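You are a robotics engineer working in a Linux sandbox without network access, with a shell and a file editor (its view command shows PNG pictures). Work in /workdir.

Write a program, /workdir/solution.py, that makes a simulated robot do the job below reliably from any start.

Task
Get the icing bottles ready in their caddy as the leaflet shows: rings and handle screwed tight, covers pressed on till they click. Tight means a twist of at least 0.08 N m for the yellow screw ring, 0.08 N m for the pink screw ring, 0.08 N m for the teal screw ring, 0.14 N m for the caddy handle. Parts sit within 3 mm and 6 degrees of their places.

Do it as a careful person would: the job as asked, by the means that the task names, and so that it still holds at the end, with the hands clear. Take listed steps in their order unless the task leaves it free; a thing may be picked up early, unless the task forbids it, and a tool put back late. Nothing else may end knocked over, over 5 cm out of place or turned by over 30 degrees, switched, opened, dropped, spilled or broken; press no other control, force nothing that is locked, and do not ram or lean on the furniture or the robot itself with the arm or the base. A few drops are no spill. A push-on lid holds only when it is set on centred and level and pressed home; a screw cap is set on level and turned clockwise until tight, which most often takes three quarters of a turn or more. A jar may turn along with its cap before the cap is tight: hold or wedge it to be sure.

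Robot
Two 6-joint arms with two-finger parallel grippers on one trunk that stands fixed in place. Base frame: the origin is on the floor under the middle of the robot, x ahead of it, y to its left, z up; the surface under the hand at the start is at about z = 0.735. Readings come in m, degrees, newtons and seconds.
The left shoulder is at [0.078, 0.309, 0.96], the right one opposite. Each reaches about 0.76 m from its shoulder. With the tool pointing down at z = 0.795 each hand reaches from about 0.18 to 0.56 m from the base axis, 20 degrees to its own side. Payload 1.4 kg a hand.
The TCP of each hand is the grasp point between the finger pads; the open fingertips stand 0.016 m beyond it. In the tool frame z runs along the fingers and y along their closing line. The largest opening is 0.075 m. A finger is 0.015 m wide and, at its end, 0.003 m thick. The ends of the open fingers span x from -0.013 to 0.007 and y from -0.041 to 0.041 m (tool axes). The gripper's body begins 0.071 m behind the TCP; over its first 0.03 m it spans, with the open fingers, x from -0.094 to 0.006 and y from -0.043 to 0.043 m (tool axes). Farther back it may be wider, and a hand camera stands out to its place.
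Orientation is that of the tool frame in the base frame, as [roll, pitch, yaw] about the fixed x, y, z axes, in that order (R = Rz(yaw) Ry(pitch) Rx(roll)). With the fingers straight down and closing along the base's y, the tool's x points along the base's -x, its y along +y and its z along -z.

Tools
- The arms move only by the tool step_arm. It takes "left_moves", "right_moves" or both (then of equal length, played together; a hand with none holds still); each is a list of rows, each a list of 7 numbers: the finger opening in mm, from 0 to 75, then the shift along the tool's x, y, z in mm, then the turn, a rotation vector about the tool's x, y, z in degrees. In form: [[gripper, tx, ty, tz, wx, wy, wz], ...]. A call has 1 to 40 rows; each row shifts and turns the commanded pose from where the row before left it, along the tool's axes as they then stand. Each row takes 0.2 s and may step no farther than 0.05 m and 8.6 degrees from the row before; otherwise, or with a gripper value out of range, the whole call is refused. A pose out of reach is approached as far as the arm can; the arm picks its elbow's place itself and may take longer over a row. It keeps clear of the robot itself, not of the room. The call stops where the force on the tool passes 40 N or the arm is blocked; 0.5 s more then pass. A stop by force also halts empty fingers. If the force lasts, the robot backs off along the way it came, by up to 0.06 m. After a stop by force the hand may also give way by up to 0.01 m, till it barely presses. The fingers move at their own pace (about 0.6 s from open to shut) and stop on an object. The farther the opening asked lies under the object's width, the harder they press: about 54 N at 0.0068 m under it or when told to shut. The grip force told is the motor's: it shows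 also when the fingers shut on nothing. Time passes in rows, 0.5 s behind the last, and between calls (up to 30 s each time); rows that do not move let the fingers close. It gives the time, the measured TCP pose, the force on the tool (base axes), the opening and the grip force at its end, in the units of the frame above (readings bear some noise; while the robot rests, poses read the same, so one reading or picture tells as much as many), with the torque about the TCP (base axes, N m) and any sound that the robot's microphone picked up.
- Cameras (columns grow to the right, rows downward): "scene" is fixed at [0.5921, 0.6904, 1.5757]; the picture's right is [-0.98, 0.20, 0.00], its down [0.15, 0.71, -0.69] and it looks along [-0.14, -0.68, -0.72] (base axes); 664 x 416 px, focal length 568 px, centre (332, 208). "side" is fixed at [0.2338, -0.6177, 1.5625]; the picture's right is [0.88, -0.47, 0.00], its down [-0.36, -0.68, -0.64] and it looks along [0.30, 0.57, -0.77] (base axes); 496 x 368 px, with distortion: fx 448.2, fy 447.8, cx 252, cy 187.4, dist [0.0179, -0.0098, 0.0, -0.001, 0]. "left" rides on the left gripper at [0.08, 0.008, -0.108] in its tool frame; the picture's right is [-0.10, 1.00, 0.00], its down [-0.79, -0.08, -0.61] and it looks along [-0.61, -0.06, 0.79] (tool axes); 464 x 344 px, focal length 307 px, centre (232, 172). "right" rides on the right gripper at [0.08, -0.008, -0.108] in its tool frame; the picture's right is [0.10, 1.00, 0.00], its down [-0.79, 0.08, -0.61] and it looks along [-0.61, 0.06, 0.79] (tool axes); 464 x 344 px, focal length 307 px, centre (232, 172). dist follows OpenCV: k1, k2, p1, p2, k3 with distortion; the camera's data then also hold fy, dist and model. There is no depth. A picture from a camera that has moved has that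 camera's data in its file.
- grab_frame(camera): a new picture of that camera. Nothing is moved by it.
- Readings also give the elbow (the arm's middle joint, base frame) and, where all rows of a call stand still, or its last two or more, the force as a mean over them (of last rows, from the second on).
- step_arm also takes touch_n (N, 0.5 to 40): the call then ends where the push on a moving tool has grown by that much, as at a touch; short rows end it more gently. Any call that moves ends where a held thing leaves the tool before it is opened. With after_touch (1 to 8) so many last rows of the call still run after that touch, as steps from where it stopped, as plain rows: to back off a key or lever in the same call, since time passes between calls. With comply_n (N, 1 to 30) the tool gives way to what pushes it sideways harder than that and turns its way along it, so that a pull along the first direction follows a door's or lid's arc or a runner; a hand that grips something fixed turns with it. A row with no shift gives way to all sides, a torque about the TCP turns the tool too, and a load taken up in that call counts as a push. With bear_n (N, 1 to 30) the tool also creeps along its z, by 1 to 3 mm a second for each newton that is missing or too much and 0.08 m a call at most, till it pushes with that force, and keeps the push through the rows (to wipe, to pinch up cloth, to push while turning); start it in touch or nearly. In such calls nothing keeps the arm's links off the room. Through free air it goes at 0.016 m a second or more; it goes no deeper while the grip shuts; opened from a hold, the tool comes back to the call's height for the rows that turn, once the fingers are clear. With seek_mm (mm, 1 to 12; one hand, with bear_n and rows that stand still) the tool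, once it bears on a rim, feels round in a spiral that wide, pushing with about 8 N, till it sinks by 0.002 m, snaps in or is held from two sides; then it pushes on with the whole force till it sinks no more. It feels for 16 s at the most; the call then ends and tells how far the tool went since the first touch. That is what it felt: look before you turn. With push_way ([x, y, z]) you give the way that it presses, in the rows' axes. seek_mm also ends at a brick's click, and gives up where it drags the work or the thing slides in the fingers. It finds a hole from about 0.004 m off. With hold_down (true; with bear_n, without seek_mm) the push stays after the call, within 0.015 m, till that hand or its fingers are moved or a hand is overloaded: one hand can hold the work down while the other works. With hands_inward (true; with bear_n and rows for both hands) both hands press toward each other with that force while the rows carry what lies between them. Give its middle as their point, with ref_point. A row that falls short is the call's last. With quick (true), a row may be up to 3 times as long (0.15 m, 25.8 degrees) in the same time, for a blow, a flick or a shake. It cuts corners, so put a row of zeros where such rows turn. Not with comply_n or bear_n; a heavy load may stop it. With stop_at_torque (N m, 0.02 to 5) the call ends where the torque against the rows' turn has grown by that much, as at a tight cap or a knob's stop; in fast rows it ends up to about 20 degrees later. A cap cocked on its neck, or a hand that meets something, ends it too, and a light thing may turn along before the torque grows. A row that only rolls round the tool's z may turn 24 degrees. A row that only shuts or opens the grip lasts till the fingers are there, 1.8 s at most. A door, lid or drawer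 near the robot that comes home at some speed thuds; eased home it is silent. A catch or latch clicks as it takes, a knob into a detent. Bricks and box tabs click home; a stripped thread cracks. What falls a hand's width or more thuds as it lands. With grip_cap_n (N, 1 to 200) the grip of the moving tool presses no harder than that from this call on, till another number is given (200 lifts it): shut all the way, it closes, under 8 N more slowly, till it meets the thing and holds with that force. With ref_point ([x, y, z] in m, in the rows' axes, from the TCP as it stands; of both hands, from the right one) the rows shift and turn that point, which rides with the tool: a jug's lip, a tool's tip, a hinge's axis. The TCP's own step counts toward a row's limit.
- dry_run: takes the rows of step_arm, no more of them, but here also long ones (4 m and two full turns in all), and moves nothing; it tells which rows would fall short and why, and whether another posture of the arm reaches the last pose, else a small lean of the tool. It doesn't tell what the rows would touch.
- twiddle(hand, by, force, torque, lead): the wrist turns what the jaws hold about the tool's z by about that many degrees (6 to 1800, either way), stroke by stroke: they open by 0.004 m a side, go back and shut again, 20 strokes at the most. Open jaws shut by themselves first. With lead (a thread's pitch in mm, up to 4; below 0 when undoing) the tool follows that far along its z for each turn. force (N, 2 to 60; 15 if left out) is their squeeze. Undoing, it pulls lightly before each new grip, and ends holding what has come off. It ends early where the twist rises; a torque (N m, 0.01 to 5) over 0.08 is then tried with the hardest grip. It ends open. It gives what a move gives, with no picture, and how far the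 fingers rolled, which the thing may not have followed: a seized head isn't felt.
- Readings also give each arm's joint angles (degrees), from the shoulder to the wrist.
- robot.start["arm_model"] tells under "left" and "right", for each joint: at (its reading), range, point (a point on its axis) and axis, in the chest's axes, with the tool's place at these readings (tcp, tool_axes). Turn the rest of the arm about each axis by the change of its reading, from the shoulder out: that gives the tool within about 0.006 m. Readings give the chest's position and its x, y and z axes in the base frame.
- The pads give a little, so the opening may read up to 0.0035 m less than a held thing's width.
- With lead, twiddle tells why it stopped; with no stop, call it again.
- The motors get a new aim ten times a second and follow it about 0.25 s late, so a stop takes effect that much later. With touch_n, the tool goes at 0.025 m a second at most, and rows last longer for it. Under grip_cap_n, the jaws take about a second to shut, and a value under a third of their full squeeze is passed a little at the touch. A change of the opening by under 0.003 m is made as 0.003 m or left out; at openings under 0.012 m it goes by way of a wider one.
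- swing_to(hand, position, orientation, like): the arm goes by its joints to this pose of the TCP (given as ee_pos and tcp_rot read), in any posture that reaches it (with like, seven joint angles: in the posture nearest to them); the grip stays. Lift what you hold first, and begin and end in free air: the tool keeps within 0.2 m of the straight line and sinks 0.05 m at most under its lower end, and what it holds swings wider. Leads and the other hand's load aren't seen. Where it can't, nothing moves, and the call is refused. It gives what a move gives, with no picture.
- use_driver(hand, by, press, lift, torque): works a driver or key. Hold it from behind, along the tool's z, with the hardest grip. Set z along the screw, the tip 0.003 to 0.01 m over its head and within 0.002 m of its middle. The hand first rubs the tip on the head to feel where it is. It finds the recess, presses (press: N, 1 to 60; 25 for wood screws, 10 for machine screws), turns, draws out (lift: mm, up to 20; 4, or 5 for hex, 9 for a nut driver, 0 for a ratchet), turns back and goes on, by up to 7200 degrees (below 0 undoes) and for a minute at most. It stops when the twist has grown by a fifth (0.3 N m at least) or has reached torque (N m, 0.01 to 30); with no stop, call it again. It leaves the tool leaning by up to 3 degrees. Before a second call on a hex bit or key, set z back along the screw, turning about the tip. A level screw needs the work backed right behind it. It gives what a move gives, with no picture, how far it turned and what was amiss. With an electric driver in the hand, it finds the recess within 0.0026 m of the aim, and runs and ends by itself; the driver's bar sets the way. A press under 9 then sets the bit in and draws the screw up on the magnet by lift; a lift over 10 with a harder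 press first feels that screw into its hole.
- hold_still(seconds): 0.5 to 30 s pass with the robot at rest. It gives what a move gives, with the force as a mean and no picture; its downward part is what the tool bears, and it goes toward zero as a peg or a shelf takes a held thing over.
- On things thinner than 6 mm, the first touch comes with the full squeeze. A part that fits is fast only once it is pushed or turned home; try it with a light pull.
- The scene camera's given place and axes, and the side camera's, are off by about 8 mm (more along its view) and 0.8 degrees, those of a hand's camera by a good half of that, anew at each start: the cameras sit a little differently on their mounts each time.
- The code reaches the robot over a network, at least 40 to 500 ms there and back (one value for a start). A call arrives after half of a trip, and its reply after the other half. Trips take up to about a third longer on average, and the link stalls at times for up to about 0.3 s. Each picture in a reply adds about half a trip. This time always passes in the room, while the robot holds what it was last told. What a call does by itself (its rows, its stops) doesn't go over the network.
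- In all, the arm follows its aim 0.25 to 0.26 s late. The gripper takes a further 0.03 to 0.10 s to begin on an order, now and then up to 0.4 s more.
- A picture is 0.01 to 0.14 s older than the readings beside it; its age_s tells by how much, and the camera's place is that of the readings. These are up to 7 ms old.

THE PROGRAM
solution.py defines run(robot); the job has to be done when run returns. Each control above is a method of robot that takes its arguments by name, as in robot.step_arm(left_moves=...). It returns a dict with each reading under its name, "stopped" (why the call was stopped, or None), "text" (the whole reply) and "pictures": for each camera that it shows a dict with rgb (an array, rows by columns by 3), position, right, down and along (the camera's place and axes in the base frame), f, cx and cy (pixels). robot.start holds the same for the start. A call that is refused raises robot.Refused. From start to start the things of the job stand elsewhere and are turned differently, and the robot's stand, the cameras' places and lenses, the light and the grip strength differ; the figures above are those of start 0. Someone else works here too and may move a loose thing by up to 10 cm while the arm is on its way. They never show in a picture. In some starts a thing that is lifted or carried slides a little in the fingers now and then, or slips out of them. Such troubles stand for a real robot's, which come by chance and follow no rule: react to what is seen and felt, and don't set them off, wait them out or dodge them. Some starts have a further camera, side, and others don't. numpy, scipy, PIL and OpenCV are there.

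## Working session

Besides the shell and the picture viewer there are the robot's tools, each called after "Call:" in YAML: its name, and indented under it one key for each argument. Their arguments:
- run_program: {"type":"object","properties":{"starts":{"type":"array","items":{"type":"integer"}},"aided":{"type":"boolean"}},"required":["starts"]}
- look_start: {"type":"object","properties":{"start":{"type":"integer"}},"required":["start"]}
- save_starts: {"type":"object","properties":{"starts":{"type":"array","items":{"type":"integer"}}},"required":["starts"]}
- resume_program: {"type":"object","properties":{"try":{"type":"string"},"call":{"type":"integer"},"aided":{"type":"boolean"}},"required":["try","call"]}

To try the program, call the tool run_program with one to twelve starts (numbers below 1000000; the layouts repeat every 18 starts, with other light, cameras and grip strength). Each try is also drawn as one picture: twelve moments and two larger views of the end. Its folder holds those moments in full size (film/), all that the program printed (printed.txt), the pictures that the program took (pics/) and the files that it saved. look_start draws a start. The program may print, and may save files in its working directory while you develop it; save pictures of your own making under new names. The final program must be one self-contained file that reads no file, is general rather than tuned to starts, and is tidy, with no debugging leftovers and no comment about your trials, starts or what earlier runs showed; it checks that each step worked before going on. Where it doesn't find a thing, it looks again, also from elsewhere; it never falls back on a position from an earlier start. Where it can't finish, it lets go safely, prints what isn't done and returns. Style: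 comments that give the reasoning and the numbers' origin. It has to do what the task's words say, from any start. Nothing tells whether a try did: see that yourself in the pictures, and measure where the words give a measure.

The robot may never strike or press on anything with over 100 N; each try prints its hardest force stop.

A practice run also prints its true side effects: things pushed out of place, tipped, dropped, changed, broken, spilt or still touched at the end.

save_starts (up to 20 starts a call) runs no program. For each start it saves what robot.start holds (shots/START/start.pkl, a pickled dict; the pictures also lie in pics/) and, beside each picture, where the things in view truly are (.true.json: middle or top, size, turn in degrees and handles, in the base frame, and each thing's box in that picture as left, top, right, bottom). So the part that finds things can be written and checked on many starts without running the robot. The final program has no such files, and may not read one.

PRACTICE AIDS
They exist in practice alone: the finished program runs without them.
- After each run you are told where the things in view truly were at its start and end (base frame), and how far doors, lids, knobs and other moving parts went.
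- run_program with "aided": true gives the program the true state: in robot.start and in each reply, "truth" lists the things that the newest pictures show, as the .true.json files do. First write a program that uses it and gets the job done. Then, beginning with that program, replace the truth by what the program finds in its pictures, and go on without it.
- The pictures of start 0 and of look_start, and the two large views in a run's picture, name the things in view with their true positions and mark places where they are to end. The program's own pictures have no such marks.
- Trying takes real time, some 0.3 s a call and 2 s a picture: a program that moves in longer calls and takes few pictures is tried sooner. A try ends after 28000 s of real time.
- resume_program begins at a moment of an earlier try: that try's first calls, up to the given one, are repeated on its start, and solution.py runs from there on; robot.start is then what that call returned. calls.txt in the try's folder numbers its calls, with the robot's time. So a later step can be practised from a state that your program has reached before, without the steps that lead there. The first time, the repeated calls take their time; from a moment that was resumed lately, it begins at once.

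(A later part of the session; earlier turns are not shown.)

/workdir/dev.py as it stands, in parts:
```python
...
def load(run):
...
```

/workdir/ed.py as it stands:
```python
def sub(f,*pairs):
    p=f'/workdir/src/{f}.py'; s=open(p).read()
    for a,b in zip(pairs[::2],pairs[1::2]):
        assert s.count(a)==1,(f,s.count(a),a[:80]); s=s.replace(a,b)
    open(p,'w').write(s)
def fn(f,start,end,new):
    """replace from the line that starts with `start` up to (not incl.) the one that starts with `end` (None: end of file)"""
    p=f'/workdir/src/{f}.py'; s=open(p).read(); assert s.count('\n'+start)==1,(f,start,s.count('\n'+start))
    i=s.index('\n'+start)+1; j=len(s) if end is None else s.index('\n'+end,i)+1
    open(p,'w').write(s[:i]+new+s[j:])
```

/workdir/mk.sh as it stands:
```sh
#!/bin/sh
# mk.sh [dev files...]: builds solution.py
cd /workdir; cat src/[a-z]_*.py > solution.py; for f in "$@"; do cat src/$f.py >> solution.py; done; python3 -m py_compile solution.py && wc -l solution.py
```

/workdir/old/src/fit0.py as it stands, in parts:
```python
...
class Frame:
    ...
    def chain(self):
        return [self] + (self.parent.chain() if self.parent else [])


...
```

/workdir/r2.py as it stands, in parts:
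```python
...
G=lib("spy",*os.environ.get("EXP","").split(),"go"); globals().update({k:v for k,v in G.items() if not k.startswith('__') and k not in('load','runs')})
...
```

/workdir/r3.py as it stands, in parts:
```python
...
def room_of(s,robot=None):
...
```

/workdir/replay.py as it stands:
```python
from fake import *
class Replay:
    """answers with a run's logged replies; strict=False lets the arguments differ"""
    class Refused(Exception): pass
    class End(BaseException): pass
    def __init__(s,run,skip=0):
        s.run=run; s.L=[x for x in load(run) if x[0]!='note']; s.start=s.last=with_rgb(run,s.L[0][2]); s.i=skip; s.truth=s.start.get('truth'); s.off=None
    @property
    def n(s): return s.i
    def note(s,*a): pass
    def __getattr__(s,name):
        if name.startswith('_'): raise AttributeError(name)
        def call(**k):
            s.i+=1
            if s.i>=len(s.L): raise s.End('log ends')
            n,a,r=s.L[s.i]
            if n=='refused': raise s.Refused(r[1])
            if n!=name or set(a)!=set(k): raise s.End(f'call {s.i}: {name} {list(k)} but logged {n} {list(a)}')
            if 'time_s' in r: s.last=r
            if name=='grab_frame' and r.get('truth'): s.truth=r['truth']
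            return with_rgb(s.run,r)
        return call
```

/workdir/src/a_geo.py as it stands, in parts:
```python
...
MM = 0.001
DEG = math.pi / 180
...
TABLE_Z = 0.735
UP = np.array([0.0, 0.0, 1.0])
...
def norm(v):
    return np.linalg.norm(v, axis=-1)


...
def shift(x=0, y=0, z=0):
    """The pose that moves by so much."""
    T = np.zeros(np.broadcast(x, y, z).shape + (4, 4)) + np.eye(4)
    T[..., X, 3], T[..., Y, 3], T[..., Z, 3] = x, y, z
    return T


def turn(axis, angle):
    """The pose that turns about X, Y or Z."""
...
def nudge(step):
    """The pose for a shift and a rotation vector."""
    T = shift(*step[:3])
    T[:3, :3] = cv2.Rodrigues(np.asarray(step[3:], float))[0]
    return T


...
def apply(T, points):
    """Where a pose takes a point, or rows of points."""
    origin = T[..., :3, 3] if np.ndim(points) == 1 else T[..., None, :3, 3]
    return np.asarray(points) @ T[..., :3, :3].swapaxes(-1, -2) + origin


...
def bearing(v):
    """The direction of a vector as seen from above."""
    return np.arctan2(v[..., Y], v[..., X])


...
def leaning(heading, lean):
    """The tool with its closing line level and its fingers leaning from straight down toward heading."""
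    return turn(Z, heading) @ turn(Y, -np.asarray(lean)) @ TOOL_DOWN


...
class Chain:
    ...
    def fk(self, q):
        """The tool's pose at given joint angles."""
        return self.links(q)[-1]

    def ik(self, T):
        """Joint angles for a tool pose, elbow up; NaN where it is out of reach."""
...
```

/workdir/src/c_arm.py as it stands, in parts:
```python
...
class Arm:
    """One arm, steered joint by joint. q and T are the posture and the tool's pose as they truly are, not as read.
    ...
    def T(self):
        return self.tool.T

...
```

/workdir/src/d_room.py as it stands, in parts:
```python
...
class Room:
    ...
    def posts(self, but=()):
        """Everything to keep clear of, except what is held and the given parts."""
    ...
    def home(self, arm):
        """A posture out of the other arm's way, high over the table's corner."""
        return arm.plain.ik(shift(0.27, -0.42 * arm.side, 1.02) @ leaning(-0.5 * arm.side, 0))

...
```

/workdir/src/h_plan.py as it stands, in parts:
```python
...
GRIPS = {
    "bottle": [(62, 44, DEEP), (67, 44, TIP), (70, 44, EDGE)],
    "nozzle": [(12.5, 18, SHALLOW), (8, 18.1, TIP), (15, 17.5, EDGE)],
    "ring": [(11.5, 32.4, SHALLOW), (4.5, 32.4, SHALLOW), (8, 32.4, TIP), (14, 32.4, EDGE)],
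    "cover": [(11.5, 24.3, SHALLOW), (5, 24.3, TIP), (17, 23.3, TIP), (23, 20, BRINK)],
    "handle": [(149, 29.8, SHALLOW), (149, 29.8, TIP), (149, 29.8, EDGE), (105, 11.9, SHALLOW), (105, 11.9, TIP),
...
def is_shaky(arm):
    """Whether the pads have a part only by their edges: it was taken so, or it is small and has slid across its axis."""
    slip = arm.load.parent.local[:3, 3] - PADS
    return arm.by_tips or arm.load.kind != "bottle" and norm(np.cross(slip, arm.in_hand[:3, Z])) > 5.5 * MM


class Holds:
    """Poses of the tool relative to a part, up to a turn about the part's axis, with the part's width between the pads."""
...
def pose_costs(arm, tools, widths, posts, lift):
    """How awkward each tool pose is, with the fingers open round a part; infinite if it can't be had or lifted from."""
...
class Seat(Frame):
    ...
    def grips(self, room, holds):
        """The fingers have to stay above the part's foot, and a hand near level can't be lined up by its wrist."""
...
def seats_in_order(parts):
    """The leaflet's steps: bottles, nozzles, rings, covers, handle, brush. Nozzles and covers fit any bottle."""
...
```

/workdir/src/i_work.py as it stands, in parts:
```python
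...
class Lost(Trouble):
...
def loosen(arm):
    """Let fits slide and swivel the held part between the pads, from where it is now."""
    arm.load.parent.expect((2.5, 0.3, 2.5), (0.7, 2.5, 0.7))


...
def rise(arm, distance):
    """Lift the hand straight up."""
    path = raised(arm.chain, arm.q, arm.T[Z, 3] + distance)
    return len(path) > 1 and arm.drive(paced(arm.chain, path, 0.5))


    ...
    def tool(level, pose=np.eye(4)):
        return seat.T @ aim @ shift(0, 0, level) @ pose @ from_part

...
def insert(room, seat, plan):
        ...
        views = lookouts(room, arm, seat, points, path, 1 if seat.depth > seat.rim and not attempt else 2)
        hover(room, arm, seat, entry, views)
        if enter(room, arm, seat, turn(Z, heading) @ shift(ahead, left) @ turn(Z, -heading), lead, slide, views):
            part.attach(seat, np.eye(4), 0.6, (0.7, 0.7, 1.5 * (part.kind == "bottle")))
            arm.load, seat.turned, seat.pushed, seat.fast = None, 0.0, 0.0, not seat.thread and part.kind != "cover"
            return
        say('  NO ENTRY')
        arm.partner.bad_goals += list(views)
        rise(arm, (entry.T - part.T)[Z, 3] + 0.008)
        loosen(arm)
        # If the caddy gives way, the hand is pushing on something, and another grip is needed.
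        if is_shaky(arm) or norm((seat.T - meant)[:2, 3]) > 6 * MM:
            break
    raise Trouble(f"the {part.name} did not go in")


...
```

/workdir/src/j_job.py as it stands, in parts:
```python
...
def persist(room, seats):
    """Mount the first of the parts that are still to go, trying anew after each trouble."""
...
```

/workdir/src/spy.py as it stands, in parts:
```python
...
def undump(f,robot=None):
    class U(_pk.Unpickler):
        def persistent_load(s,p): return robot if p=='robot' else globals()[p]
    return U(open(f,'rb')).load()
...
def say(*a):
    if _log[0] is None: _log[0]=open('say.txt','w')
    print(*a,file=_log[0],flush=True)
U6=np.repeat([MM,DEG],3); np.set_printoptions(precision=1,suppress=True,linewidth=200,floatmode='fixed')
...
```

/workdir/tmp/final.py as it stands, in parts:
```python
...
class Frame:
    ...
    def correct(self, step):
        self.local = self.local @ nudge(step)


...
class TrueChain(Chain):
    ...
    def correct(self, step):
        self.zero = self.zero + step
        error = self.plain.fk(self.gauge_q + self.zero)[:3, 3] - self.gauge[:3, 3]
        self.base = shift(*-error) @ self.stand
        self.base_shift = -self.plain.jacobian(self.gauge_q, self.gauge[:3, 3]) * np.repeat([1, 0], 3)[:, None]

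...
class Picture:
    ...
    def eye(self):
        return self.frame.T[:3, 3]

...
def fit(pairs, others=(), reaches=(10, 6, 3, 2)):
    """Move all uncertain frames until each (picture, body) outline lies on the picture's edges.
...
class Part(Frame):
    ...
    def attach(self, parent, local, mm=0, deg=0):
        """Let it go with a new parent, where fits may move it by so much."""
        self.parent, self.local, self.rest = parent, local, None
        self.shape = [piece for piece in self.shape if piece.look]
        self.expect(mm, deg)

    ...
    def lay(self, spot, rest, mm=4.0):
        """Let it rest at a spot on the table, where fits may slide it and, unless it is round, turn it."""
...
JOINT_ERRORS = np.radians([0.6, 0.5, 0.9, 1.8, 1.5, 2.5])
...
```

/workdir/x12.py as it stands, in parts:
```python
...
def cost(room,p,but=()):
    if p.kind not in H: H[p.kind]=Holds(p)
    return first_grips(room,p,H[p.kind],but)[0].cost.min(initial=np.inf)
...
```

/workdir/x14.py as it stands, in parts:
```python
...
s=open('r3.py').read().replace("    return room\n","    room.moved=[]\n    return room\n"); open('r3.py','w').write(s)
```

```bash
cd /workdir; cat > y3.py <<'E'
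from r2 import *
run,ck,h,a,b=sys.argv[1],int(sys.argv[2]),sys.argv[3],int(sys.argv[4]),int(sys.argv[5])
f=glob.glob('runs/%s/ck%02d_*'%(run,ck))[0]; n0=int(f.split('_')[-1][:-4]); room=undump(f); arm=room.arms[h=='right']; C=arm.command
for n,k,r in load(run):
    if n in('note','refused') or r['n']<=n0 or r['n']>b: continue
    if n=='swing_to' and k['hand']==h: C=shift(*k['position']); C[:3,:3]=Rotation.from_euler('xyz',k['orientation'],degrees=True).as_matrix()
    Q=[]
    for row in k.get(h+'_moves',[]): C=C@nudge(np.array(row[1:])*U6); Q.append(arm.plain.ik(C))
    if Q and r['n']>=a:
        q=np.delete(r[h+'_joint angles'],2); print(r['n'],'read',q,'cmd-read',Q[-1]/DEG-q,'edge',Q[-3]/DEG-q,'dpos',(C[:3,3]-r[h+'_ee_pos'])/MM,r[h+'_contact_force'])
E
python3 y3.py 023_start502 2 right 360 415; python3 y3.py 023_start502 2 right 515 536
```

```text
361 read [ 16.3  11.6 103.8  59.8 129.5  75.0] cmd-read [-0.1 -1.3 -0.9  0.0  0.8 -0.4] edge [-0.5 -2.2 -1.7  0.8  0.8 -1.0] dpos [ 4.4 -2.2 11.9] [-0.9, 0.9, -2.4]
362 read [ 41.5  59.5  24.1  69.6 107.2  39.1] cmd-read [ 0.1 -0.5  1.4 -1.6 -0.3 -0.2] edge [ 0.5  1.0  0.5 -0.6 -1.1 -0.8] dpos [ 0.5  3.6 -1.5] [0.9, 0.6, -0.8]
363 read [ 41.6  61.5  40.9  50.7 106.9  39.7] cmd-read [ 0.1  1.4 -2.1 -1.5 -0.0 -0.1] edge [ 0.4 -0.1 -1.4 -2.4 -0.8  0.5] dpos [8.3 8.2 0.6] [-3.3, -4.1, -2.9]
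368 read [ 41.6  61.6  40.6  50.6 106.9  39.7] cmd-read [ 0.1  1.3 -1.8 -1.4 -0.0 -0.1] edge [ 0.1  1.3 -1.8 -1.4 -0.0 -0.1] dpos [7.3 7.7 0.0] [-4.2, -4.2, -1.8]
376 read [ 41.1  66.3  37.8  50.8 106.5  39.1] cmd-read [-0.2  0.1 -1.4 -0.8  0.1 -0.2] edge [-0.5  1.6 -2.2  0.1 -0.6 -0.8] dpos [7.9 3.8 8.4] [-3.6, -4.3, -2.4]
381 read [ 41.6  68.9  33.8  52.2 107.6  39.9] cmd-read [ 0.2 -1.2  0.3 -1.3  0.6  0.3] edge [ 0.5  0.7 -0.9 -0.7  1.3  0.9] dpos [ 4.8  5.2 11.6] [-2.2, -1.9, -2.6]
387 read [ 41.6  68.2  35.0  51.3 107.8  40.4] cmd-read [ 0.2 -0.4 -1.1 -1.5  0.5  0.2] edge [ 0.6 -1.9 -0.3 -2.4  1.2  0.8] dpos [ 7.9  8.2 12.9] [-1.3, -1.0, -1.8]
388 read [ 44.3  66.7  40.2  44.9 116.7  37.8] cmd-read [ 0.1 -0.3  0.4 -1.7  1.0 -0.2] edge [ 0.5 -1.8  1.1 -2.6  1.7 -0.7] dpos [4.6 3.0 3.8] [0.9, 0.2, -1.9]
389 read [ 44.2  66.6  39.6  45.2 116.7  37.9] cmd-read [ 0.1 -1.7 -1.6  0.3  0.5 -0.1] edge [ 0.1 -3.2 -2.4  0.6  0.5 -0.1] dpos [ 6.4  5.6 26.9] [0.7, 0.6, -2.4]
397 read [ 41.5  67.6  37.2  49.8 108.2  40.8] cmd-read [-0.2 -0.7 -1.1  0.2 -0.5  0.2] edge [-0.5  0.8 -1.9  0.5 -1.1  0.8] dpos [ 4.3  3.6 13.6] [-1.2, -0.5, -2.4]
402 read [ 41.3  70.4  29.8  54.0 107.3  40.3] cmd-read [-0.2 -0.5 -0.7  0.3 -0.2 -0.3] edge [-0.5  0.8 -1.5  1.0 -1.1 -0.9] dpos [2.8 0.3 8.4] [-0.1, 0.1, -1.1]
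407 read [ 41.1  73.0  24.8  57.5 106.7  39.6] cmd-read [-0.1 -0.8 -0.3 -0.6  0.1 -0.0] edge [-0.5  0.6 -0.9  0.4 -0.9 -0.7] dpos [ 4.9  2.8 10.3] [1.8, 2.1, -1.9]
412 read [ 41.9  67.6  35.9  51.4 107.9  40.6] cmd-read [ 0.2 -0.7 -0.4 -2.3  0.6  0.3] edge [ 0.5 -2.2  0.4 -3.2  1.4  0.9] dpos [ 8.7  8.5 12.3] [-1.9, -1.5, -1.6]
413 read [ 44.6  65.7  41.7  44.2 116.9  38.2] cmd-read [ 0.1  0.0  0.2 -1.7  1.0 -0.3] edge [ 0.5 -1.5  1.0 -2.6  1.7 -0.8] dpos [4.7 2.5 1.6] [0.1, -0.3, -2.0]
414 read [ 44.5  65.4  42.1  44.5 116.9  38.2] cmd-read [ 0.1 -1.5 -1.7 -0.0  0.6  0.0] edge [ 0.1 -3.0 -1.9  0.7  0.6  0.0] dpos [ 7.6  6.6 26.3] [3.5, 2.5, -1.7]
515 read [ 44.6  52.4  63.5  29.3 116.5  38.8] cmd-read [ 0.1 -2.4  0.3 -2.1  0.7  0.2] edge [ 0.5 -3.8  1.1 -3.0  0.7  0.8] dpos [ 7.2  6.5 25.6] [3.7, 3.0, -1.9]
516 read [ 44.6  53.0  66.0  25.8 116.6  38.3] cmd-read [ 0.0 -0.4  0.1 -2.1  0.5  0.0] edge [ 0.0  1.1  0.9 -3.0  0.5 -0.6] dpos [6.0 4.7 7.3] [-0.1, -0.1, -0.7]
518 read [ 44.6  53.0  66.0  25.8 116.6  38.3] cmd-read [ 0.0 -0.4  0.1 -2.1  0.5  0.0] edge [ 0.0 -0.4  0.1 -2.1  0.5  0.0] dpos [6.1 4.7 7.5] [0.6, -0.1, -2.4]
526 read [ 44.6  53.8  67.2  23.4 116.9  38.9] cmd-read [-0.0 -0.4  0.5 -2.3  0.8  0.1] edge [-0.0  1.0  1.3 -3.2  1.5  0.7] dpos [6.3 3.2 6.7] [0.6, -0.3, -1.8]
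532 read [ 44.7  54.5  68.9  20.9 116.9  38.5] cmd-read [ 0.1 -0.0 -0.5 -1.4  0.5  0.0] edge [ 0.4  1.4  0.7 -2.7  0.5 -0.6] dpos [5.5 5.1 6.2] [0.5, 1.2, -1.3]
533 read [ 44.8  64.0  48.8  39.8 117.1  38.4] cmd-read [ 0.1  0.3 -1.8  0.8  0.9 -0.1] edge [ 0.4  1.8 -2.6  1.7  1.6 -0.7] dpos [3.7 1.6 6.3] [-1.9, -1.6, -1.0]
534 read [ 44.8  66.8  46.1  40.5 117.2  38.7] cmd-read [-0.0  0.1 -1.2 -0.4  0.5  0.2] edge [-0.0  1.6 -2.0  0.5  0.5  0.6] dpos [5.3 3.9 6.4] [-3.7, -3.3, -1.8]
535 read [ 44.7  66.5  46.5  40.3 117.2  38.7] cmd-read [ 0.1 -0.9 -1.0 -0.5  0.6  0.0] edge [ 0.1 -0.9 -1.0 -0.5  0.6  0.0] dpos [ 7.1  5.4 15.9] [-0.7, -1.6, -1.1]
```

```bash
cd /workdir; python3 - <<'E'
import cv2,numpy as np
ims=[cv2.resize(cv2.imread('runs/023_start502/fits/%s.jpg'%n),None,fx=.7,fy=.7) for n in('0386_0','0386_1','0396_0','0396_1')]
cv2.imwrite('tmp/p.png',np.vstack([np.hstack(ims[:2]),np.hstack(ims[2:])]))
E
```

```text
(no output)
```

View /workdir/tmp/p.png

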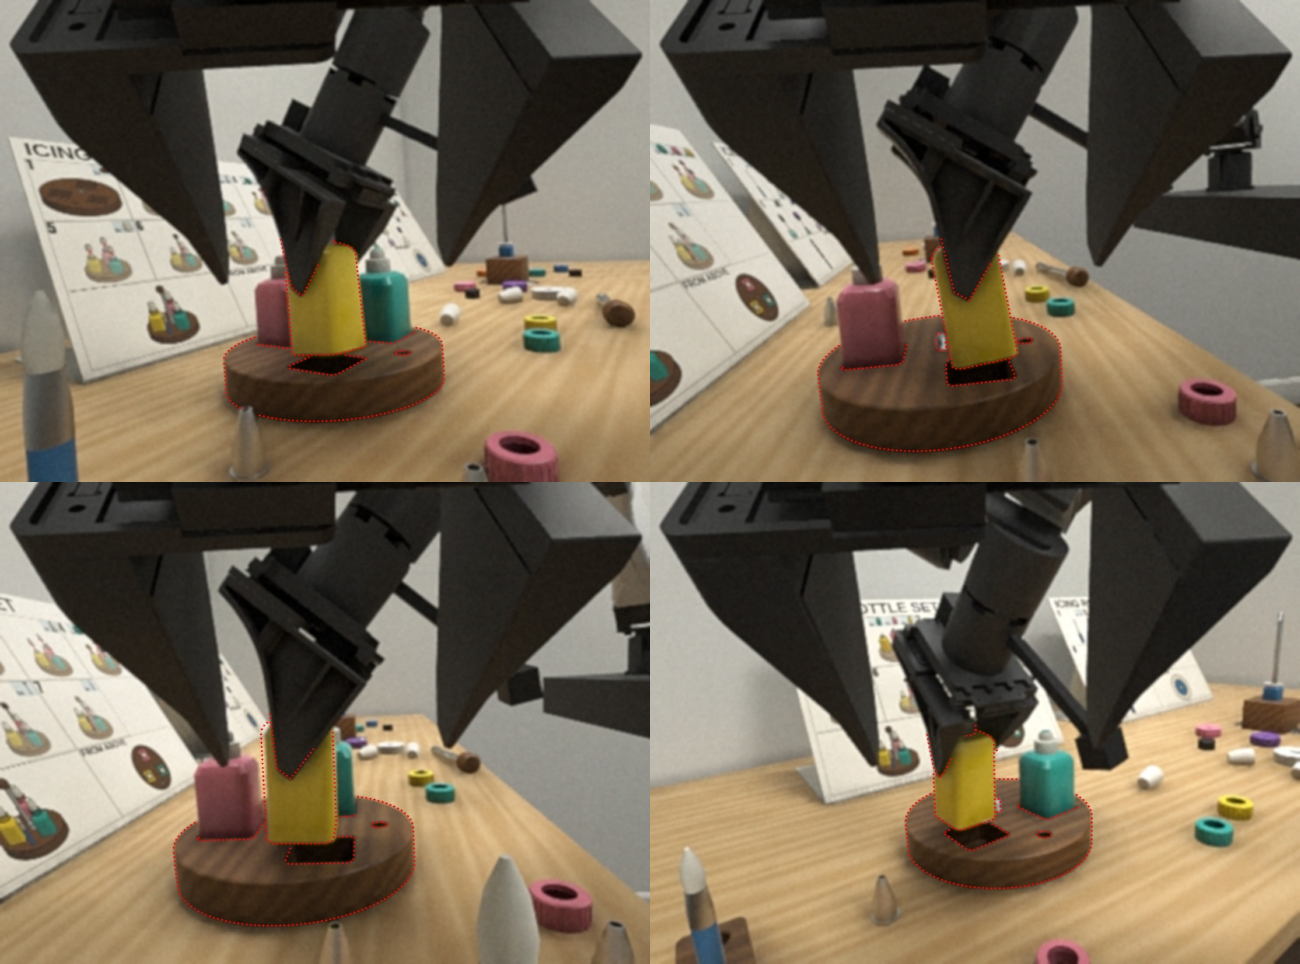

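```bash
cd /workdir; grep -n "class TrueChain" -A32 src/b_vis.py; cat > y4.py <<'E'
from r2 import *
run,ck,a,b=sys.argv[1],int(sys.argv[2]),int(sys.argv[3]),int(sys.argv[4])
f=glob.glob('/workdir/runs/%s/ck%02d_*'%(run,ck))[0]; n0=int(f.split('_')[-1][:-4]); R=Replay(run,n0); room=undump(f,R); os.chdir('tmp')
G['say_fit']=lambda *a:0; G['say']=lambda *x:R.n>=a and print(*x); G['tstr']=lambda *a:''
_d=Arm.drive
def drive(s,postures,*x,**k):
    P=np.array(postures); q0=s.q; T0=s.T; r=_d(s,postures,*x,**k)
    if R.n>=a: print(R.n,s.hand,'from',q0/DEG,'to',P[-1]/DEG,'got',s.q/DEG,'want dz %.1f got %.1f'%((s.chain.fk(P[-1])@s.tool.local-T0)[2,3]/MM,(s.T-T0)[2,3]/MM),'lag',s.more_lag[:,:4].ravel()/DEG)
    if R.n>=b: raise SystemExit
    return r
Arm.drive=drive
print([x.chain.zero/DEG for x in room.arms])
persist(room,room.seats)
E
python3 y4.py 023_start502 2 370 398
```

```text
89:class TrueChain(Chain):
90-    """An arm as it truly stands: each joint is some degrees off its reading, by an amount that fits can find.
91-
92-    Pictures of known places show the tool's position to be read rightly in one posture, with the hand pointing down
93-    ahead of the shoulder, whatever these amounts are. So they come with a shift of the whole arm that cancels them there.
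94-    """
95-
96-    def __init__(self, side):
97-        super().__init__(side)
98-        self.plain, self.sigma = Chain(side), np.zeros(6)
99-        self.tcp = self.tcp + (0, 0, 2.7 * MM)
100-        self.stand = self.base @ nudge([1.3 * MM, 0, -1.6 * MM, -0.12 * DEG * side, -0.87 * DEG, 0])
101-        self.gauge = shift(0.393, -0.291 * side, 0.97) @ TOOL_DOWN
102-        self.gauge_q = self.plain.ik(self.gauge)
103-        self.correct(np.zeros(6))
104-
105-    def offset(self):
106-        return self.zero
107-
108-    def correct(self, step):
109-        self.zero = self.zero + step
110-        error = self.plain.fk(self.gauge_q + self.zero)[:3, 3] - self.gauge[:3, 3]
111-        self.base = shift(*-error) @ self.stand
112-        self.base_shift = -self.plain.jacobian(self.gauge_q, self.gauge[:3, 3]) * np.repeat([1, 0], 3)[:, None]
113-
114-    def joint_room(self, q):
115-        """How far the nearest joint is from its limit, or the elbow from straight (rad); below 0 if out of reach."""
116-        # The wrist's pitch lags more and more over the last degrees of its range, so these don't count.
117-        room = np.minimum(q - LOW, HIGH - 5 * DEG * (np.arange(6) == PITCH) - q).min(-1)
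118-        # The shift doesn't make the arm any longer, so the elbow may truly be straighter than it reads.
119-        turret, shoulder, elbow = np.moveaxis((q + self.zero)[..., :PITCH], -1, 0)
120-        out, up = (UPPER * part(shoulder) + FORE * part(shoulder + elbow - FORE_BEND) for part in (np.sin, np.cos))
121-        wrist = np.stack([out * np.cos(turret), out * np.sin(turret) * self.side, up], -1) + (self.base - self.stand)[:3, 3]
[array([ 0.2, -0.5,  0.3,  0.6,  0.8, -2.5]), array([-0.0,  0.1, -1.7, -3.5, -1.2, -1.8])]
370 left from [ -3.1  -2.9 142.5   2.8  50.2 -36.0] to [ -3.0   0.5 145.3  -3.7  49.8 -36.2] got [ -3.1   0.3 145.0  -2.9  49.8 -36.5] want dz -19.8 got -19.2 lag [0.0 0.0 0.0 0.0 0.0 0.0 0.0 0.0]
372 left from [ -3.1   0.3 145.0  -2.9  49.8 -36.5] to [ -3.9  43.9  74.4  66.0  42.6 -92.9] got [ -3.8  43.7  74.5  65.7  43.0 -92.6] want dz 10.3 got 10.6 lag [0.0 0.0 0.0 0.0 0.0 0.0 0.0 0.0]
  in hand [ 0.4 -0.1 -2.0 -0.1 -0.6  0.3] width 43.9 0.42
  over [-7.5  5.7 40.4  1.2 -1.5  0.1]
376 right from [ 41.5  62.3  41.1  50.8 107.0  39.6] to [ 41.2  67.7  37.8  50.5 106.8  39.2] got [ 41.3  67.1  38.4  50.9 106.6  39.1] want dz -34.3 got -32.2 lag [-0.1  0.0 -0.6  0.0  0.0  0.6  0.0 -0.3]
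378 left from [ -3.8  43.7  74.5  65.8  43.0 -92.7] to [ -3.0   0.5 145.3  -3.7  49.8 -36.2] got [ -3.0   0.5 145.2  -3.5  49.8 -36.3] want dz -11.3 got -11.3 lag [0.0 0.0 0.0 0.0 0.0 0.0 0.0 0.0]
  in hand [ 0.3 -0.0 -2.4 -0.4 -0.2  0.1] width 43.9 0.40
  over [-5.6 -2.3  9.0 -0.1  0.8  0.7]
381 right from [ 41.3  67.1  38.4  50.9 106.6  39.1] to [ 41.5  68.8  35.7  51.4 107.5  39.8] got [ 41.4  69.6  34.2  52.4 107.5  39.8] want dz -2.2 got -3.5 lag [-0.1  0.0  0.0  0.0  0.1  0.0  0.0 -0.9]
383 left from [ -3.0   0.5 145.2  -3.5  49.8 -36.3] to [ -3.9  43.9  74.4  66.0  42.6 -92.9] got [ -3.8  43.7  74.2  65.9  42.9 -92.6] want dz 11.0 got 12.9 lag [0.0 0.0 0.0 0.0 0.0 0.0 0.0 0.0]
  in hand [ 0.3 -0.0 -2.0 -0.4 -0.5  0.0] width 43.9 0.43
  over [-1.6 -1.3  5.7 -0.2  0.0  0.3]
387 right from [ 41.4  69.6  34.2  52.4 107.5  39.8] to [ 41.5  70.6  34.6  51.2 107.6  40.3] got [ 41.4  68.9  36.0  51.1 107.7  40.3] want dz -9.6 got -1.1 lag [-0.1  0.0  0.0  0.0  0.1  0.0  0.0 -0.9]
388 right from [ 41.4  68.9  36.0  51.1 107.7  40.3] to [ 44.1  69.2  41.3  44.5 116.6  37.9] got [ 44.1  67.7  40.4  45.3 116.5  37.9] want dz -19.3 got -1.1 lag [-0.1  0.0  0.0  0.0  0.1  0.0  0.0 -0.9]
  slid [ 6.7  0.8 29.3  1.1 -1.0  0.1] [ 0.9  0.2 -1.9] 
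  NO ENTRY
389 right from [ 44.1  67.7  40.4  45.3 116.5  37.9] to [ 44.1  67.7  39.4  46.4 116.5  37.9] got [ 44.1  67.5  40.2  45.3 116.5  37.9] want dz 5.1 got 3.6 lag [-0.1  0.0  0.0  0.0  0.1  0.0  0.0 -0.9]
  watch d 0.30 angle 81 az 97 elev 16 shown 0.88 arm 0.0 cost 4.8
  watch d 0.39 angle 35 az 147 elev 22 shown 0.88 arm 0.0 cost 8.0
390 left from [ -3.8  43.8  74.1  65.9  42.9 -92.7] to [ -3.8  31.8  94.6  47.4  42.8 -78.2] got [ -3.8  31.7  94.8  47.6  42.8 -78.5] want dz -2.0 got -2.5 lag [0.0 0.0 0.0 0.0 0.0 0.0 0.0 0.0]
392 left from [ -3.8  31.7  94.8  47.6  42.8 -78.5] to [ -3.8  27.3  78.1  68.7  42.8 -78.5] got [ -3.8  27.1  78.4  68.3  42.8 -78.5] want dz 100.0 got 100.1 lag [0.0 0.0 0.0 0.0 0.0 0.0 0.0 0.0]
393 left from [ -3.8  27.1  78.4  68.3  42.8 -78.5] to [ 17.1 -28.4 132.0  36.8  80.6  -7.0] got [ 16.9 -28.5 132.1  36.9  80.2  -7.3] want dz 7.8 got 7.3 lag [0.0 0.0 0.0 0.0 0.0 0.0 0.0 0.0]
394 left from [ 16.9 -28.5 132.1  36.9  80.2  -7.3] to [ 17.2 -26.8 144.6  22.6  80.7  -6.9] got [ 17.2 -26.9 144.4  23.1  80.6  -6.9] want dz -57.9 got -57.0 lag [0.0 0.0 0.0 0.0 0.0 0.0 0.0 0.0]
  in hand [ 0.2  0.0 -1.8 -0.6 -0.3 -0.1] width 43.9 0.40
  over [13.3  2.0 11.2 -5.0 -7.6  0.5]
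397 right from [ 44.1  67.5  40.2  45.3 116.5  37.9] to [ 41.7  68.1  37.5  50.8 107.9  40.7] got [ 41.6  68.4  37.6  50.0 108.2  40.7] want dz -3.1 got -5.7 lag [-0.0  0.0 -0.1  0.0  0.1 -0.3  0.0 -0.3]
399 left from [ 17.2 -26.9 144.4  23.1  80.6  -6.9] to [ -3.8  31.8  94.6  47.4  42.8 -78.2] got [ -3.6  31.6  94.4  47.3  43.3 -78.1] want dz -49.9 got -49.2 lag [0.0 0.0 0.0 0.0 0.0 0.0 0.0 0.0]
```

```bash
cd /workdir; cat > y5.py <<'E'
import re,glob,pickle,numpy as np,collections
rows=[]
for d in sorted(glob.glob('runs/019*')+glob.glob('runs/022*')+glob.glob('runs/023*')):
    J={}; f=open(d+'/log.pkl','rb'); last=None
    while True:
        try: n,k,r=pickle.load(f)
        except EOFError: break
        if n in('note','refused'): continue
        if 'left_joint angles' in r: last=r
        J[r['n']]=last
    cur=None
    for l in open(d+'/say.txt'):
        if l.startswith('pick'): w=l.split(); hand='left' if 'left' in w else 'right'; kind=w[w.index(hand)-1]
        m=re.match(r'   fit@(\d+)',l)
        if m: N=int(m.group(1))
        if l.startswith('  over'): cur=[d[5:],kind,J[N][hand+'_joint angles'][3],J[N][hand+'_joint angles'][1],N]
        if cur and l.startswith('  slid'): cur.append(l[7:45])
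        if cur and 'NO ENTRY' in l: rows.append((0,*cur)); cur=None
        if cur and (l.startswith('== step') or l.startswith('  final') or 'turn' in l or 'press' in l): rows.append((1,*cur)); cur=None
for kind in('bottle','nozzle','ring','cover','handle','brush'):
    print(kind,*['<%d: %d/%d'%(b,sum(1-r[0] for r in rows if r[2]==kind and a<=r[3]<b),sum(1 for r in rows if r[2]==kind and a<=r[3]<b)) for a,b in zip((0,40,50,60,80,100),(40,50,60,80,100,180))])
for r in rows:
    if not r[0]: print(r[1:])
E
python3 y5.py
```

```text
Traceback (most recent call last):
  File "/workdir/y5.py", line 12, in <module>
    for l in open(d+'/say.txt'):
             ~~~~^^^^^^^^^^^^^^
FileNotFoundError: [Errno 2] No such file or directory: 'runs/019_start101/say.txt'
```

```bash
cd /workdir; sed -i "s/^    J={}; f=open/    if not glob.glob(d+'\/say.txt'): continue\n    J={}; f=open/" y5.py; python3 y5.py; ls runs/019_start101 | head; df -h /workdir | tail -1; du -sh runs
```

```text
bottle <40: 6/6 <50: 0/5 <60: 0/7 <80: 3/65 <100: 0/17 <180: 1/12
nozzle <40: 0/0 <50: 0/3 <60: 1/18 <80: 3/55 <100: 1/22 <180: 0/9
ring <40: 0/2 <50: 0/15 <60: 0/43 <80: 0/28 <100: 0/10 <180: 0/4
cover <40: 0/1 <50: 0/4 <60: 0/5 <80: 0/30 <100: 0/20 <180: 0/39
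handle <40: 0/0 <50: 0/0 <60: 0/0 <80: 0/3 <100: 1/4 <180: 8/35
brush <40: 0/0 <50: 0/0 <60: 0/3 <80: 0/16 <100: 9/23 <180: 0/0
('019_start102', 'nozzle', 84.7, 33.1, 389, '[0.7 3.6 7.2 1.0 0.0 0.2] [-1.3 -1.5  ')
('019_start102', 'handle', 137.9, -9.0, 982)
('019_start102', 'brush', 94.7, 30.1, 1116, '[ 9.4  2.9 25.5  0.4 -2.5 -0.2] [-0.9 ')
('019_start102', 'brush', 95.6, 29.8, 1146, '[ 8.8  3.2 24.4  0.7 -2.4 -0.4] [-1.2 ')
('019_start102', 'brush', 96.5, 29.3, 1177, '[ 0.2  2.1 24.2  0.8 -1.2 -0.4] [-1.9 ')
('019_start102', 'brush', 89.4, 33.5, 1196, '[-6.6  1.6 24.2  0.7  0.6  0.0] [-1.8 ')
('019_start105', 'bottle', 67.5, 55.4, 153, '[ 1.2 -3.8 20.8 -0.5  0.3 -0.1] [-0.2 ')
('019_start107', 'bottle', 103.7, 36.4, 199, '[ 2.4  2.2 18.6  0.6 -0.6 -0.2] [-2.8 ')
('019_start107', 'handle', 101.3, 31.7, 952)
('019_start109', 'brush', 91.8, 34.7, 1027, '[-2.4 -1.6 22.8 -1.3  0.8 -0.0] [-0.6 ')
('019_start111', 'handle', 115.8, 11.4, 1014)
('019_start111', 'handle', 117.2, 10.8, 1044)
('022_start303', 'bottle', 67.0, 55.4, 145, '[ 2.6 -2.9 19.1 -0.4 -0.1 -0.2] [-2.2 ')
('022_start303', 'handle', 108.2, 16.9, 959)
('022_start303', 'handle', 110.0, 17.1, 985)
('022_start304', 'handle', 95.9, 26.5, 984)
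('022_start307', 'handle', 127.8, 18.2, 908)
('022_start311', 'nozzle', 68.5, 50.1, 384, '[ 3.2  2.4  7.0  0.5 -0.4  0.0] [-2.6 ')
('022_start311', 'brush', 81.5, 42.9, 1100, '[ 0.4 -2.4 21.1 -1.8 -0.1 -0.1] [-0.1 ')
('023_start501', 'bottle', 65.4, 56.0, 150, '[ 2.1 -3.1 19.7 -0.4 -0.5 -0.1] [-2.0 ')
('023_start502', 'bottle', 33.6, 68.9, 386, '[ 6.7  0.8 29.3  1.1 -1.0  0.1] [ 0.9 ')
('023_start502', 'bottle', 25.4, 73.0, 411, '[ 6.6  1.5 31.5  1.3 -1.2  0.0] [ 0.1 ')
('023_start502', 'bottle', 29.1, 70.7, 434, '[ 5.5  0.8 31.1  1.5 -1.3 -0.1] [ 0.6 ')
('023_start502', 'bottle', 30.2, 70.8, 460, '[ 6.1 -0.4 31.3  1.0 -1.0 -0.1] [-0.5 ')
('023_start502', 'bottle', 33.0, 68.8, 486, '[ 6.5  0.7 34.5  1.1 -1.1 -0.0] [-0.7 ')
('023_start502', 'bottle', 31.3, 69.4, 509, '[ 6.8  0.4 32.1  1.2 -1.4  0.1] [ 0.5 ')
('023_start506', 'nozzle', 73.3, 45.2, 539, '[ 0.8  0.8  1.1  0.2 -0.0 -0.1] [-3.8 ')
('023_start506', 'nozzle', 76.4, 41.3, 672, '[ 3.7 -4.2  7.4 -1.0 -1.0 -0.2] [-3.5 ')
('023_start509', 'nozzle', 52.0, 57.7, 389, '[ 2.9 -3.5  7.7 -1.3 -0.5  0.4] [-1.8 ')
('023_start510', 'brush', 91.0, 35.0, 1256, '[-0.6 -2.3 22.2 -1.4  0.2  0.2] [-0.4 ')
('023_start510', 'brush', 91.5, 34.4, 1275, '[-1.3 -1.9 23.7 -1.6  0.4  0.2] [ 0.3 ')
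('023_start510', 'brush', 92.6, 34.0, 1291, '[-1.4 -4.2 24.7 -1.6  0.6  0.1] [-1.3 ')
('023_start511', 'handle', 137.5, 13.6, 1033)
cal.pkl
calls.txt
ev.pkl
ev2.pkl
film
film.png
log.pkl
pics
precal.pkl
printed.txt
/dev/vda        252G   16G   66G  19% /
13G	runs
```

```bash
cd /workdir; python3 - <<'E'
from ed import *
sub('i_work',
'''        rise(arm, (entry.T - part.T)[Z, 3] + 0.008)
        loosen(arm)
        # If the caddy gives way, the hand is pushing on something, and another grip is needed.
        if is_shaky(arm) or norm((seat.T - meant)[:2, 3]) > 6 * MM:
            break
''','''        short = (part.T - entry.T)[Z, 3]
        rise(arm, 0.008 - short)
        loosen(arm)
        # If the part never got down to the rim the posture is at fault, and if the caddy gives way the hand is pushing
        # on something. Aiming anew helps with neither.
        if short > 5 * MM or is_shaky(arm) or norm((seat.T - meant)[:2, 3]) > 6 * MM:
            break
''')
E
cat > y6.py <<'E'
from x12 import *
# caddy anywhere plausible: can every seat be served, regripped and watched?
for seed in range(int(sys.argv[1]),int(sys.argv[2])):
    rng=np.random.default_rng(seed); room=room_of(0); x,y=rng.choice([.39,.42,.5,.6,.63]),rng.choice([-.13,-.09,.03,.15,.19])
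    c=room.parts[0]; yaw=bearing(c.T[:3,X])+rng.uniform(-12,12)*DEG; c.lay(shift(x,y,TABLE_Z)@turn(Z,yaw),0); room.fixtures=[]
    for a in room.arms: a.chain.correct(rng.normal(0,1,6)*JOINT_ERRORS-a.chain.zero); a.q=room.home(a)
    seats=seats_in_order(room.parts); out=[]
    for t in seats: t.part.lay(shift(.75,.6,TABLE_Z),0)
    for t in seats:
        p=t.part; H_=Holds(p); g=t.grips(room,H_); cc=g.cost.min(initial=np.inf); s='%s %.0f'%(p.kind[:2],cc); p.attach(t,np.eye(4))
        if t.thread or p.kind=='cover':
            along,width,pad=GRIPS[p.kind][0]; best=np.inf; posts=room.posts([p]+t.stack); gp=apply(p.T,UP*along*MM); hs=np.arange(180,-180,-5)*DEG
            for arm in room.arms:
                for lean in np.arange(0,61,5)*DEG:
                    tools=shift(*gp)@leaning(hs,lean)@shift(*np.multiply(pad,-MM)); cost=pose_costs(arm,tools,np.full(len(tools),width*MM),posts,.02)
                    for steps in (6,10,14,18,24,30) if t.thread else (1,): best=min(best,np.lib.stride_tricks.sliding_window_view(cost,steps+1).max(1).min()+(30/steps if t.thread else 0))
            s+='/%.0f'%best
        out.append(s)
    print(seed,x,y,' '.join(out),flush=True)
E
./mk.sh spy go; (timeout 560 python3 y6.py 0 20 > tmp/c_a.txt 2>&1 &); timeout 560 python3 y6.py 20 40 > tmp/c_b.txt 2>&1; sleep 5; sort -k2,2n -k3,3n tmp/c_a.txt tmp/c_b.txt
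```

```text
2542 solution.py
11 0.39 -0.13 bo 0 bo 0 bo 0 no 0 no 0 no 0 ri 0/1 ri 0/1 ri 0/1 co 0/0 co 0/0 co 0/0 ha 0/2 br 1
34 0.39 -0.13 bo 0 bo 0 bo 0 no 0 no 0 no 0 ri 0/1 ri 0/1 ri 0/1 co 0/0 co 0/0 co 0/0 ha 0/2 br 1
30 0.39 -0.09 bo 0 bo 0 bo 0 no 0 no 0 no 0 ri 0/1 ri 0/1 ri 0/1 co 0/0 co 0/0 co 0/0 ha 0/2 br 1
35 0.39 -0.09 bo 0 bo 0 bo 0 no 0 no 0 no 0 ri 0/1 ri 0/1 ri 0/1 co 0/0 co 0/0 co 0/0 ha 0/2 br 1
23 0.39 0.15 bo 0 bo 0 bo 0 no 0 no 0 no 0 ri 0/1 ri 0/1 ri 0/1 co 0/0 co 0/0 co 0/0 ha 0/2 br 1
27 0.39 0.15 bo 0 bo 0 bo 0 no 0 no 0 no 0 ri 0/1 ri 0/1 ri 0/1 co 0/0 co 0/0 co 0/0 ha 0/2 br 1
37 0.39 0.15 bo 0 bo 0 bo 0 no 0 no 0 no 0 ri 0/1 ri 0/1 ri 0/1 co 0/0 co 0/0 co 0/0 ha 0/1 br 1
14 0.39 0.19 bo 0 bo 0 bo 0 no 0 no 0 no 0 ri 0/1 ri 0/1 ri 0/1 co 0/0 co 0/0 co 0/0 ha 0/1 br 1
36 0.42 -0.13 bo 0 bo 0 bo 0 no 0 no 0 no 0 ri 0/1 ri 0/1 ri 0/1 co 0/0 co 0/0 co 0/0 ha 0/2 br 1
24 0.42 -0.09 bo 0 bo 0 bo 0 no 0 no 0 no 0 ri 0/1 ri 0/1 ri 0/1 co 0/0 co 0/0 co 0/0 ha 0/2 br 1
38 0.42 0.03 bo 1 bo 0 bo 0 no 0 no 0 no 0 ri 0/2 ri 0/1 ri 0/1 co 0/0 co 0/0 co 0/0 ha 0/2 br 1
21 0.42 0.15 bo 0 bo 0 bo 0 no 0 no 0 no 0 ri 0/1 ri 0/1 ri 0/1 co 0/0 co 0/0 co 0/0 ha 0/2 br 1
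25 0.5 -0.13 bo 1 bo 1 bo 0 no 1 no 0 no 0 ri 1/2 ri 0/2 ri 0/1 co 1/1 co 0/0 co 0/0 ha 0/2 br 1
1 0.5 0.03 bo 1 bo 1 bo 1 no 1 no 1 no 0 ri 1/3 ri 1/2 ri 0/1 co 1/1 co 1/1 co 0/0 ha 1/2 br 1
16 0.5 0.03 bo 1 bo 0 bo 1 no 1 no 0 no 1 ri 1/3 ri 0/1 ri 1/2 co 1/1 co 0/0 co 1/1 ha 1/2 br 1
19 0.5 0.03 bo 1 bo 1 bo 1 no 1 no 1 no 0 ri 1/3 ri 1/2 ri 0/2 co 1/1 co 1/0 co 0/0 ha 1/3 br 1
6 0.5 0.03 bo 1 bo 0 bo 1 no 1 no 0 no 1 ri 1/3 ri 0/1 ri 1/2 co 1/1 co 0/0 co 1/1 ha 1/2 br 1
31 0.5 0.19 bo 1 bo 0 bo 0 no 1 no 0 no 0 ri 1/2 ri 0/1 ri 0/1 co 1/0 co 0/0 co 0/0 ha 0/2 br 1
9 0.5 0.19 bo 1 bo 0 bo 0 no 1 no 0 no 0 ri 1/2 ri 0/1 ri 0/1 co 1/0 co 0/0 co 0/0 ha 0/2 br 1
12 0.6 -0.09 bo 1 bo 1 bo 1 no 1 no 1 no 1 ri 2/4 ri 1/2 ri 1/3 co 1/1 co 1/1 co 1/1 ha 1/3 br 1
22 0.6 -0.09 bo 1 bo 1 bo 1 no 1 no 1 no 1 ri 1/4 ri 1/3 ri 1/2 co 1/1 co 1/1 co 1/1 ha 1/3 br 1
8 0.6 -0.09 bo 1 bo 1 bo 1 no 1 no 1 no 1 ri 2/4 ri 1/3 ri 1/3 co 1/1 co 1/1 co 1/1 ha 1/3 br 1
10 0.6 0.19 bo 1 bo 1 bo 1 no 1 no 1 no 1 ri 1/3 ri 1/2 ri 1/2 co 1/1 co 1/1 co 1/1 ha 1/3 br 1
17 0.6 0.19 bo 1 bo 1 bo 1 no 1 no 1 no 1 ri 1/3 ri 1/2 ri 1/2 co 1/1 co 1/1 co 1/1 ha 1/3 br 1
28 0.6 0.19 bo 1 bo 1 bo 1 no 1 no 1 no 1 ri 1/3 ri 1/2 ri 1/2 co 1/1 co 1/1 co 1/1 ha 1/3 br 1
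4 0.6 0.19 bo 1 bo 1 bo 1 no 1 no 1 no 1 ri 1/3 ri 1/2 ri 1/2 co 1/1 co 1/1 co 1/1 ha 1/3 br 1
5 0.6 0.19 bo 1 bo 1 bo 1 no 1 no 1 no 1 ri 1/3 ri 1/2 ri 1/2 co 1/1 co 1/1 co 1/1 ha 1/3 br 1
29 0.63 -0.13 bo 2 bo 1 bo 1 no 2 no 1 no 1 ri 2/5 ri 1/3 ri 1/3 co 2/2 co 1/1 co 1/1 ha 1/4 br 1
3 0.63 -0.13 bo 2 bo 1 bo 1 no 2 no 1 no 1 ri 2/4 ri 1/3 ri 1/3 co 2/1 co 1/1 co 1/1 ha 1/3 br 1
32 0.63 -0.13 bo 2 bo 1 bo 1 no 2 no 1 no 1 ri 2/4 ri 1/3 ri 1/3 co 2/2 co 1/1 co 1/1 ha 1/3 br 1
18 0.63 -0.09 bo 2 bo 1 bo 1 no 2 no 1 no 1 ri 2/5 ri 1/3 ri 1/3 co 2/2 co 1/1 co 1/1 ha 1/4 br 1
2 0.63 -0.09 bo 2 bo 1 bo 1 no 2 no 1 no 1 ri 2/5 ri 1/3 ri 1/3 co 2/2 co 1/1 co 1/1 ha 1/4 br 1
20 0.63 -0.09 bo 2 bo 1 bo 1 no 2 no 1 no 1 ri 2/5 ri 1/3 ri 1/3 co 2/2 co 1/1 co 1/1 ha 2/4 br 1
26 0.63 0.03 bo 2 bo 1 bo 1 no 2 no 1 no 1 ri 4/6 ri 1/3 ri 1/3 co 2/2 co 1/1 co 1/1 ha 2/4 br 1
33 0.63 0.03 bo 2 bo 1 bo 1 no 2 no 1 no 1 ri 3/6 ri 1/4 ri 1/3 co 2/2 co 1/1 co 1/1 ha 2/4 br 1
39 0.63 0.03 bo 3 bo 1 bo 1 no 2 no 1 no 1 ri 3/6 ri 1/4 ri 1/3 co 2/2 co 1/1 co 1/1 ha 2/4 br 1
0 0.63 0.15 bo 2 bo 1 bo 1 no 2 no 1 no 1 ri 2/4 ri 1/3 ri 1/3 co 2/1 co 1/1 co 1/1 ha 1/3 br 1
15 0.63 0.15 bo 2 bo 1 bo 1 no 2 no 1 no 1 ri 2/4 ri 1/3 ri 1/3 co 2/1 co 1/1 co 1/1 ha 1/3 br 1
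7 0.63 0.15 bo 2 bo 1 bo 1 no 2 no 1 no 1 ri 2/5 ri 1/3 ri 1/3 co 2/2 co 1/1 co 1/1 ha 1/4 br 1
13 0.63 0.19 bo 1 bo 1 bo 1 no 1 no 1 no 1 ri 2/4 ri 1/3 ri 1/2 co 1/1 co 1/1 co 1/1 ha 1/3 br 1
```

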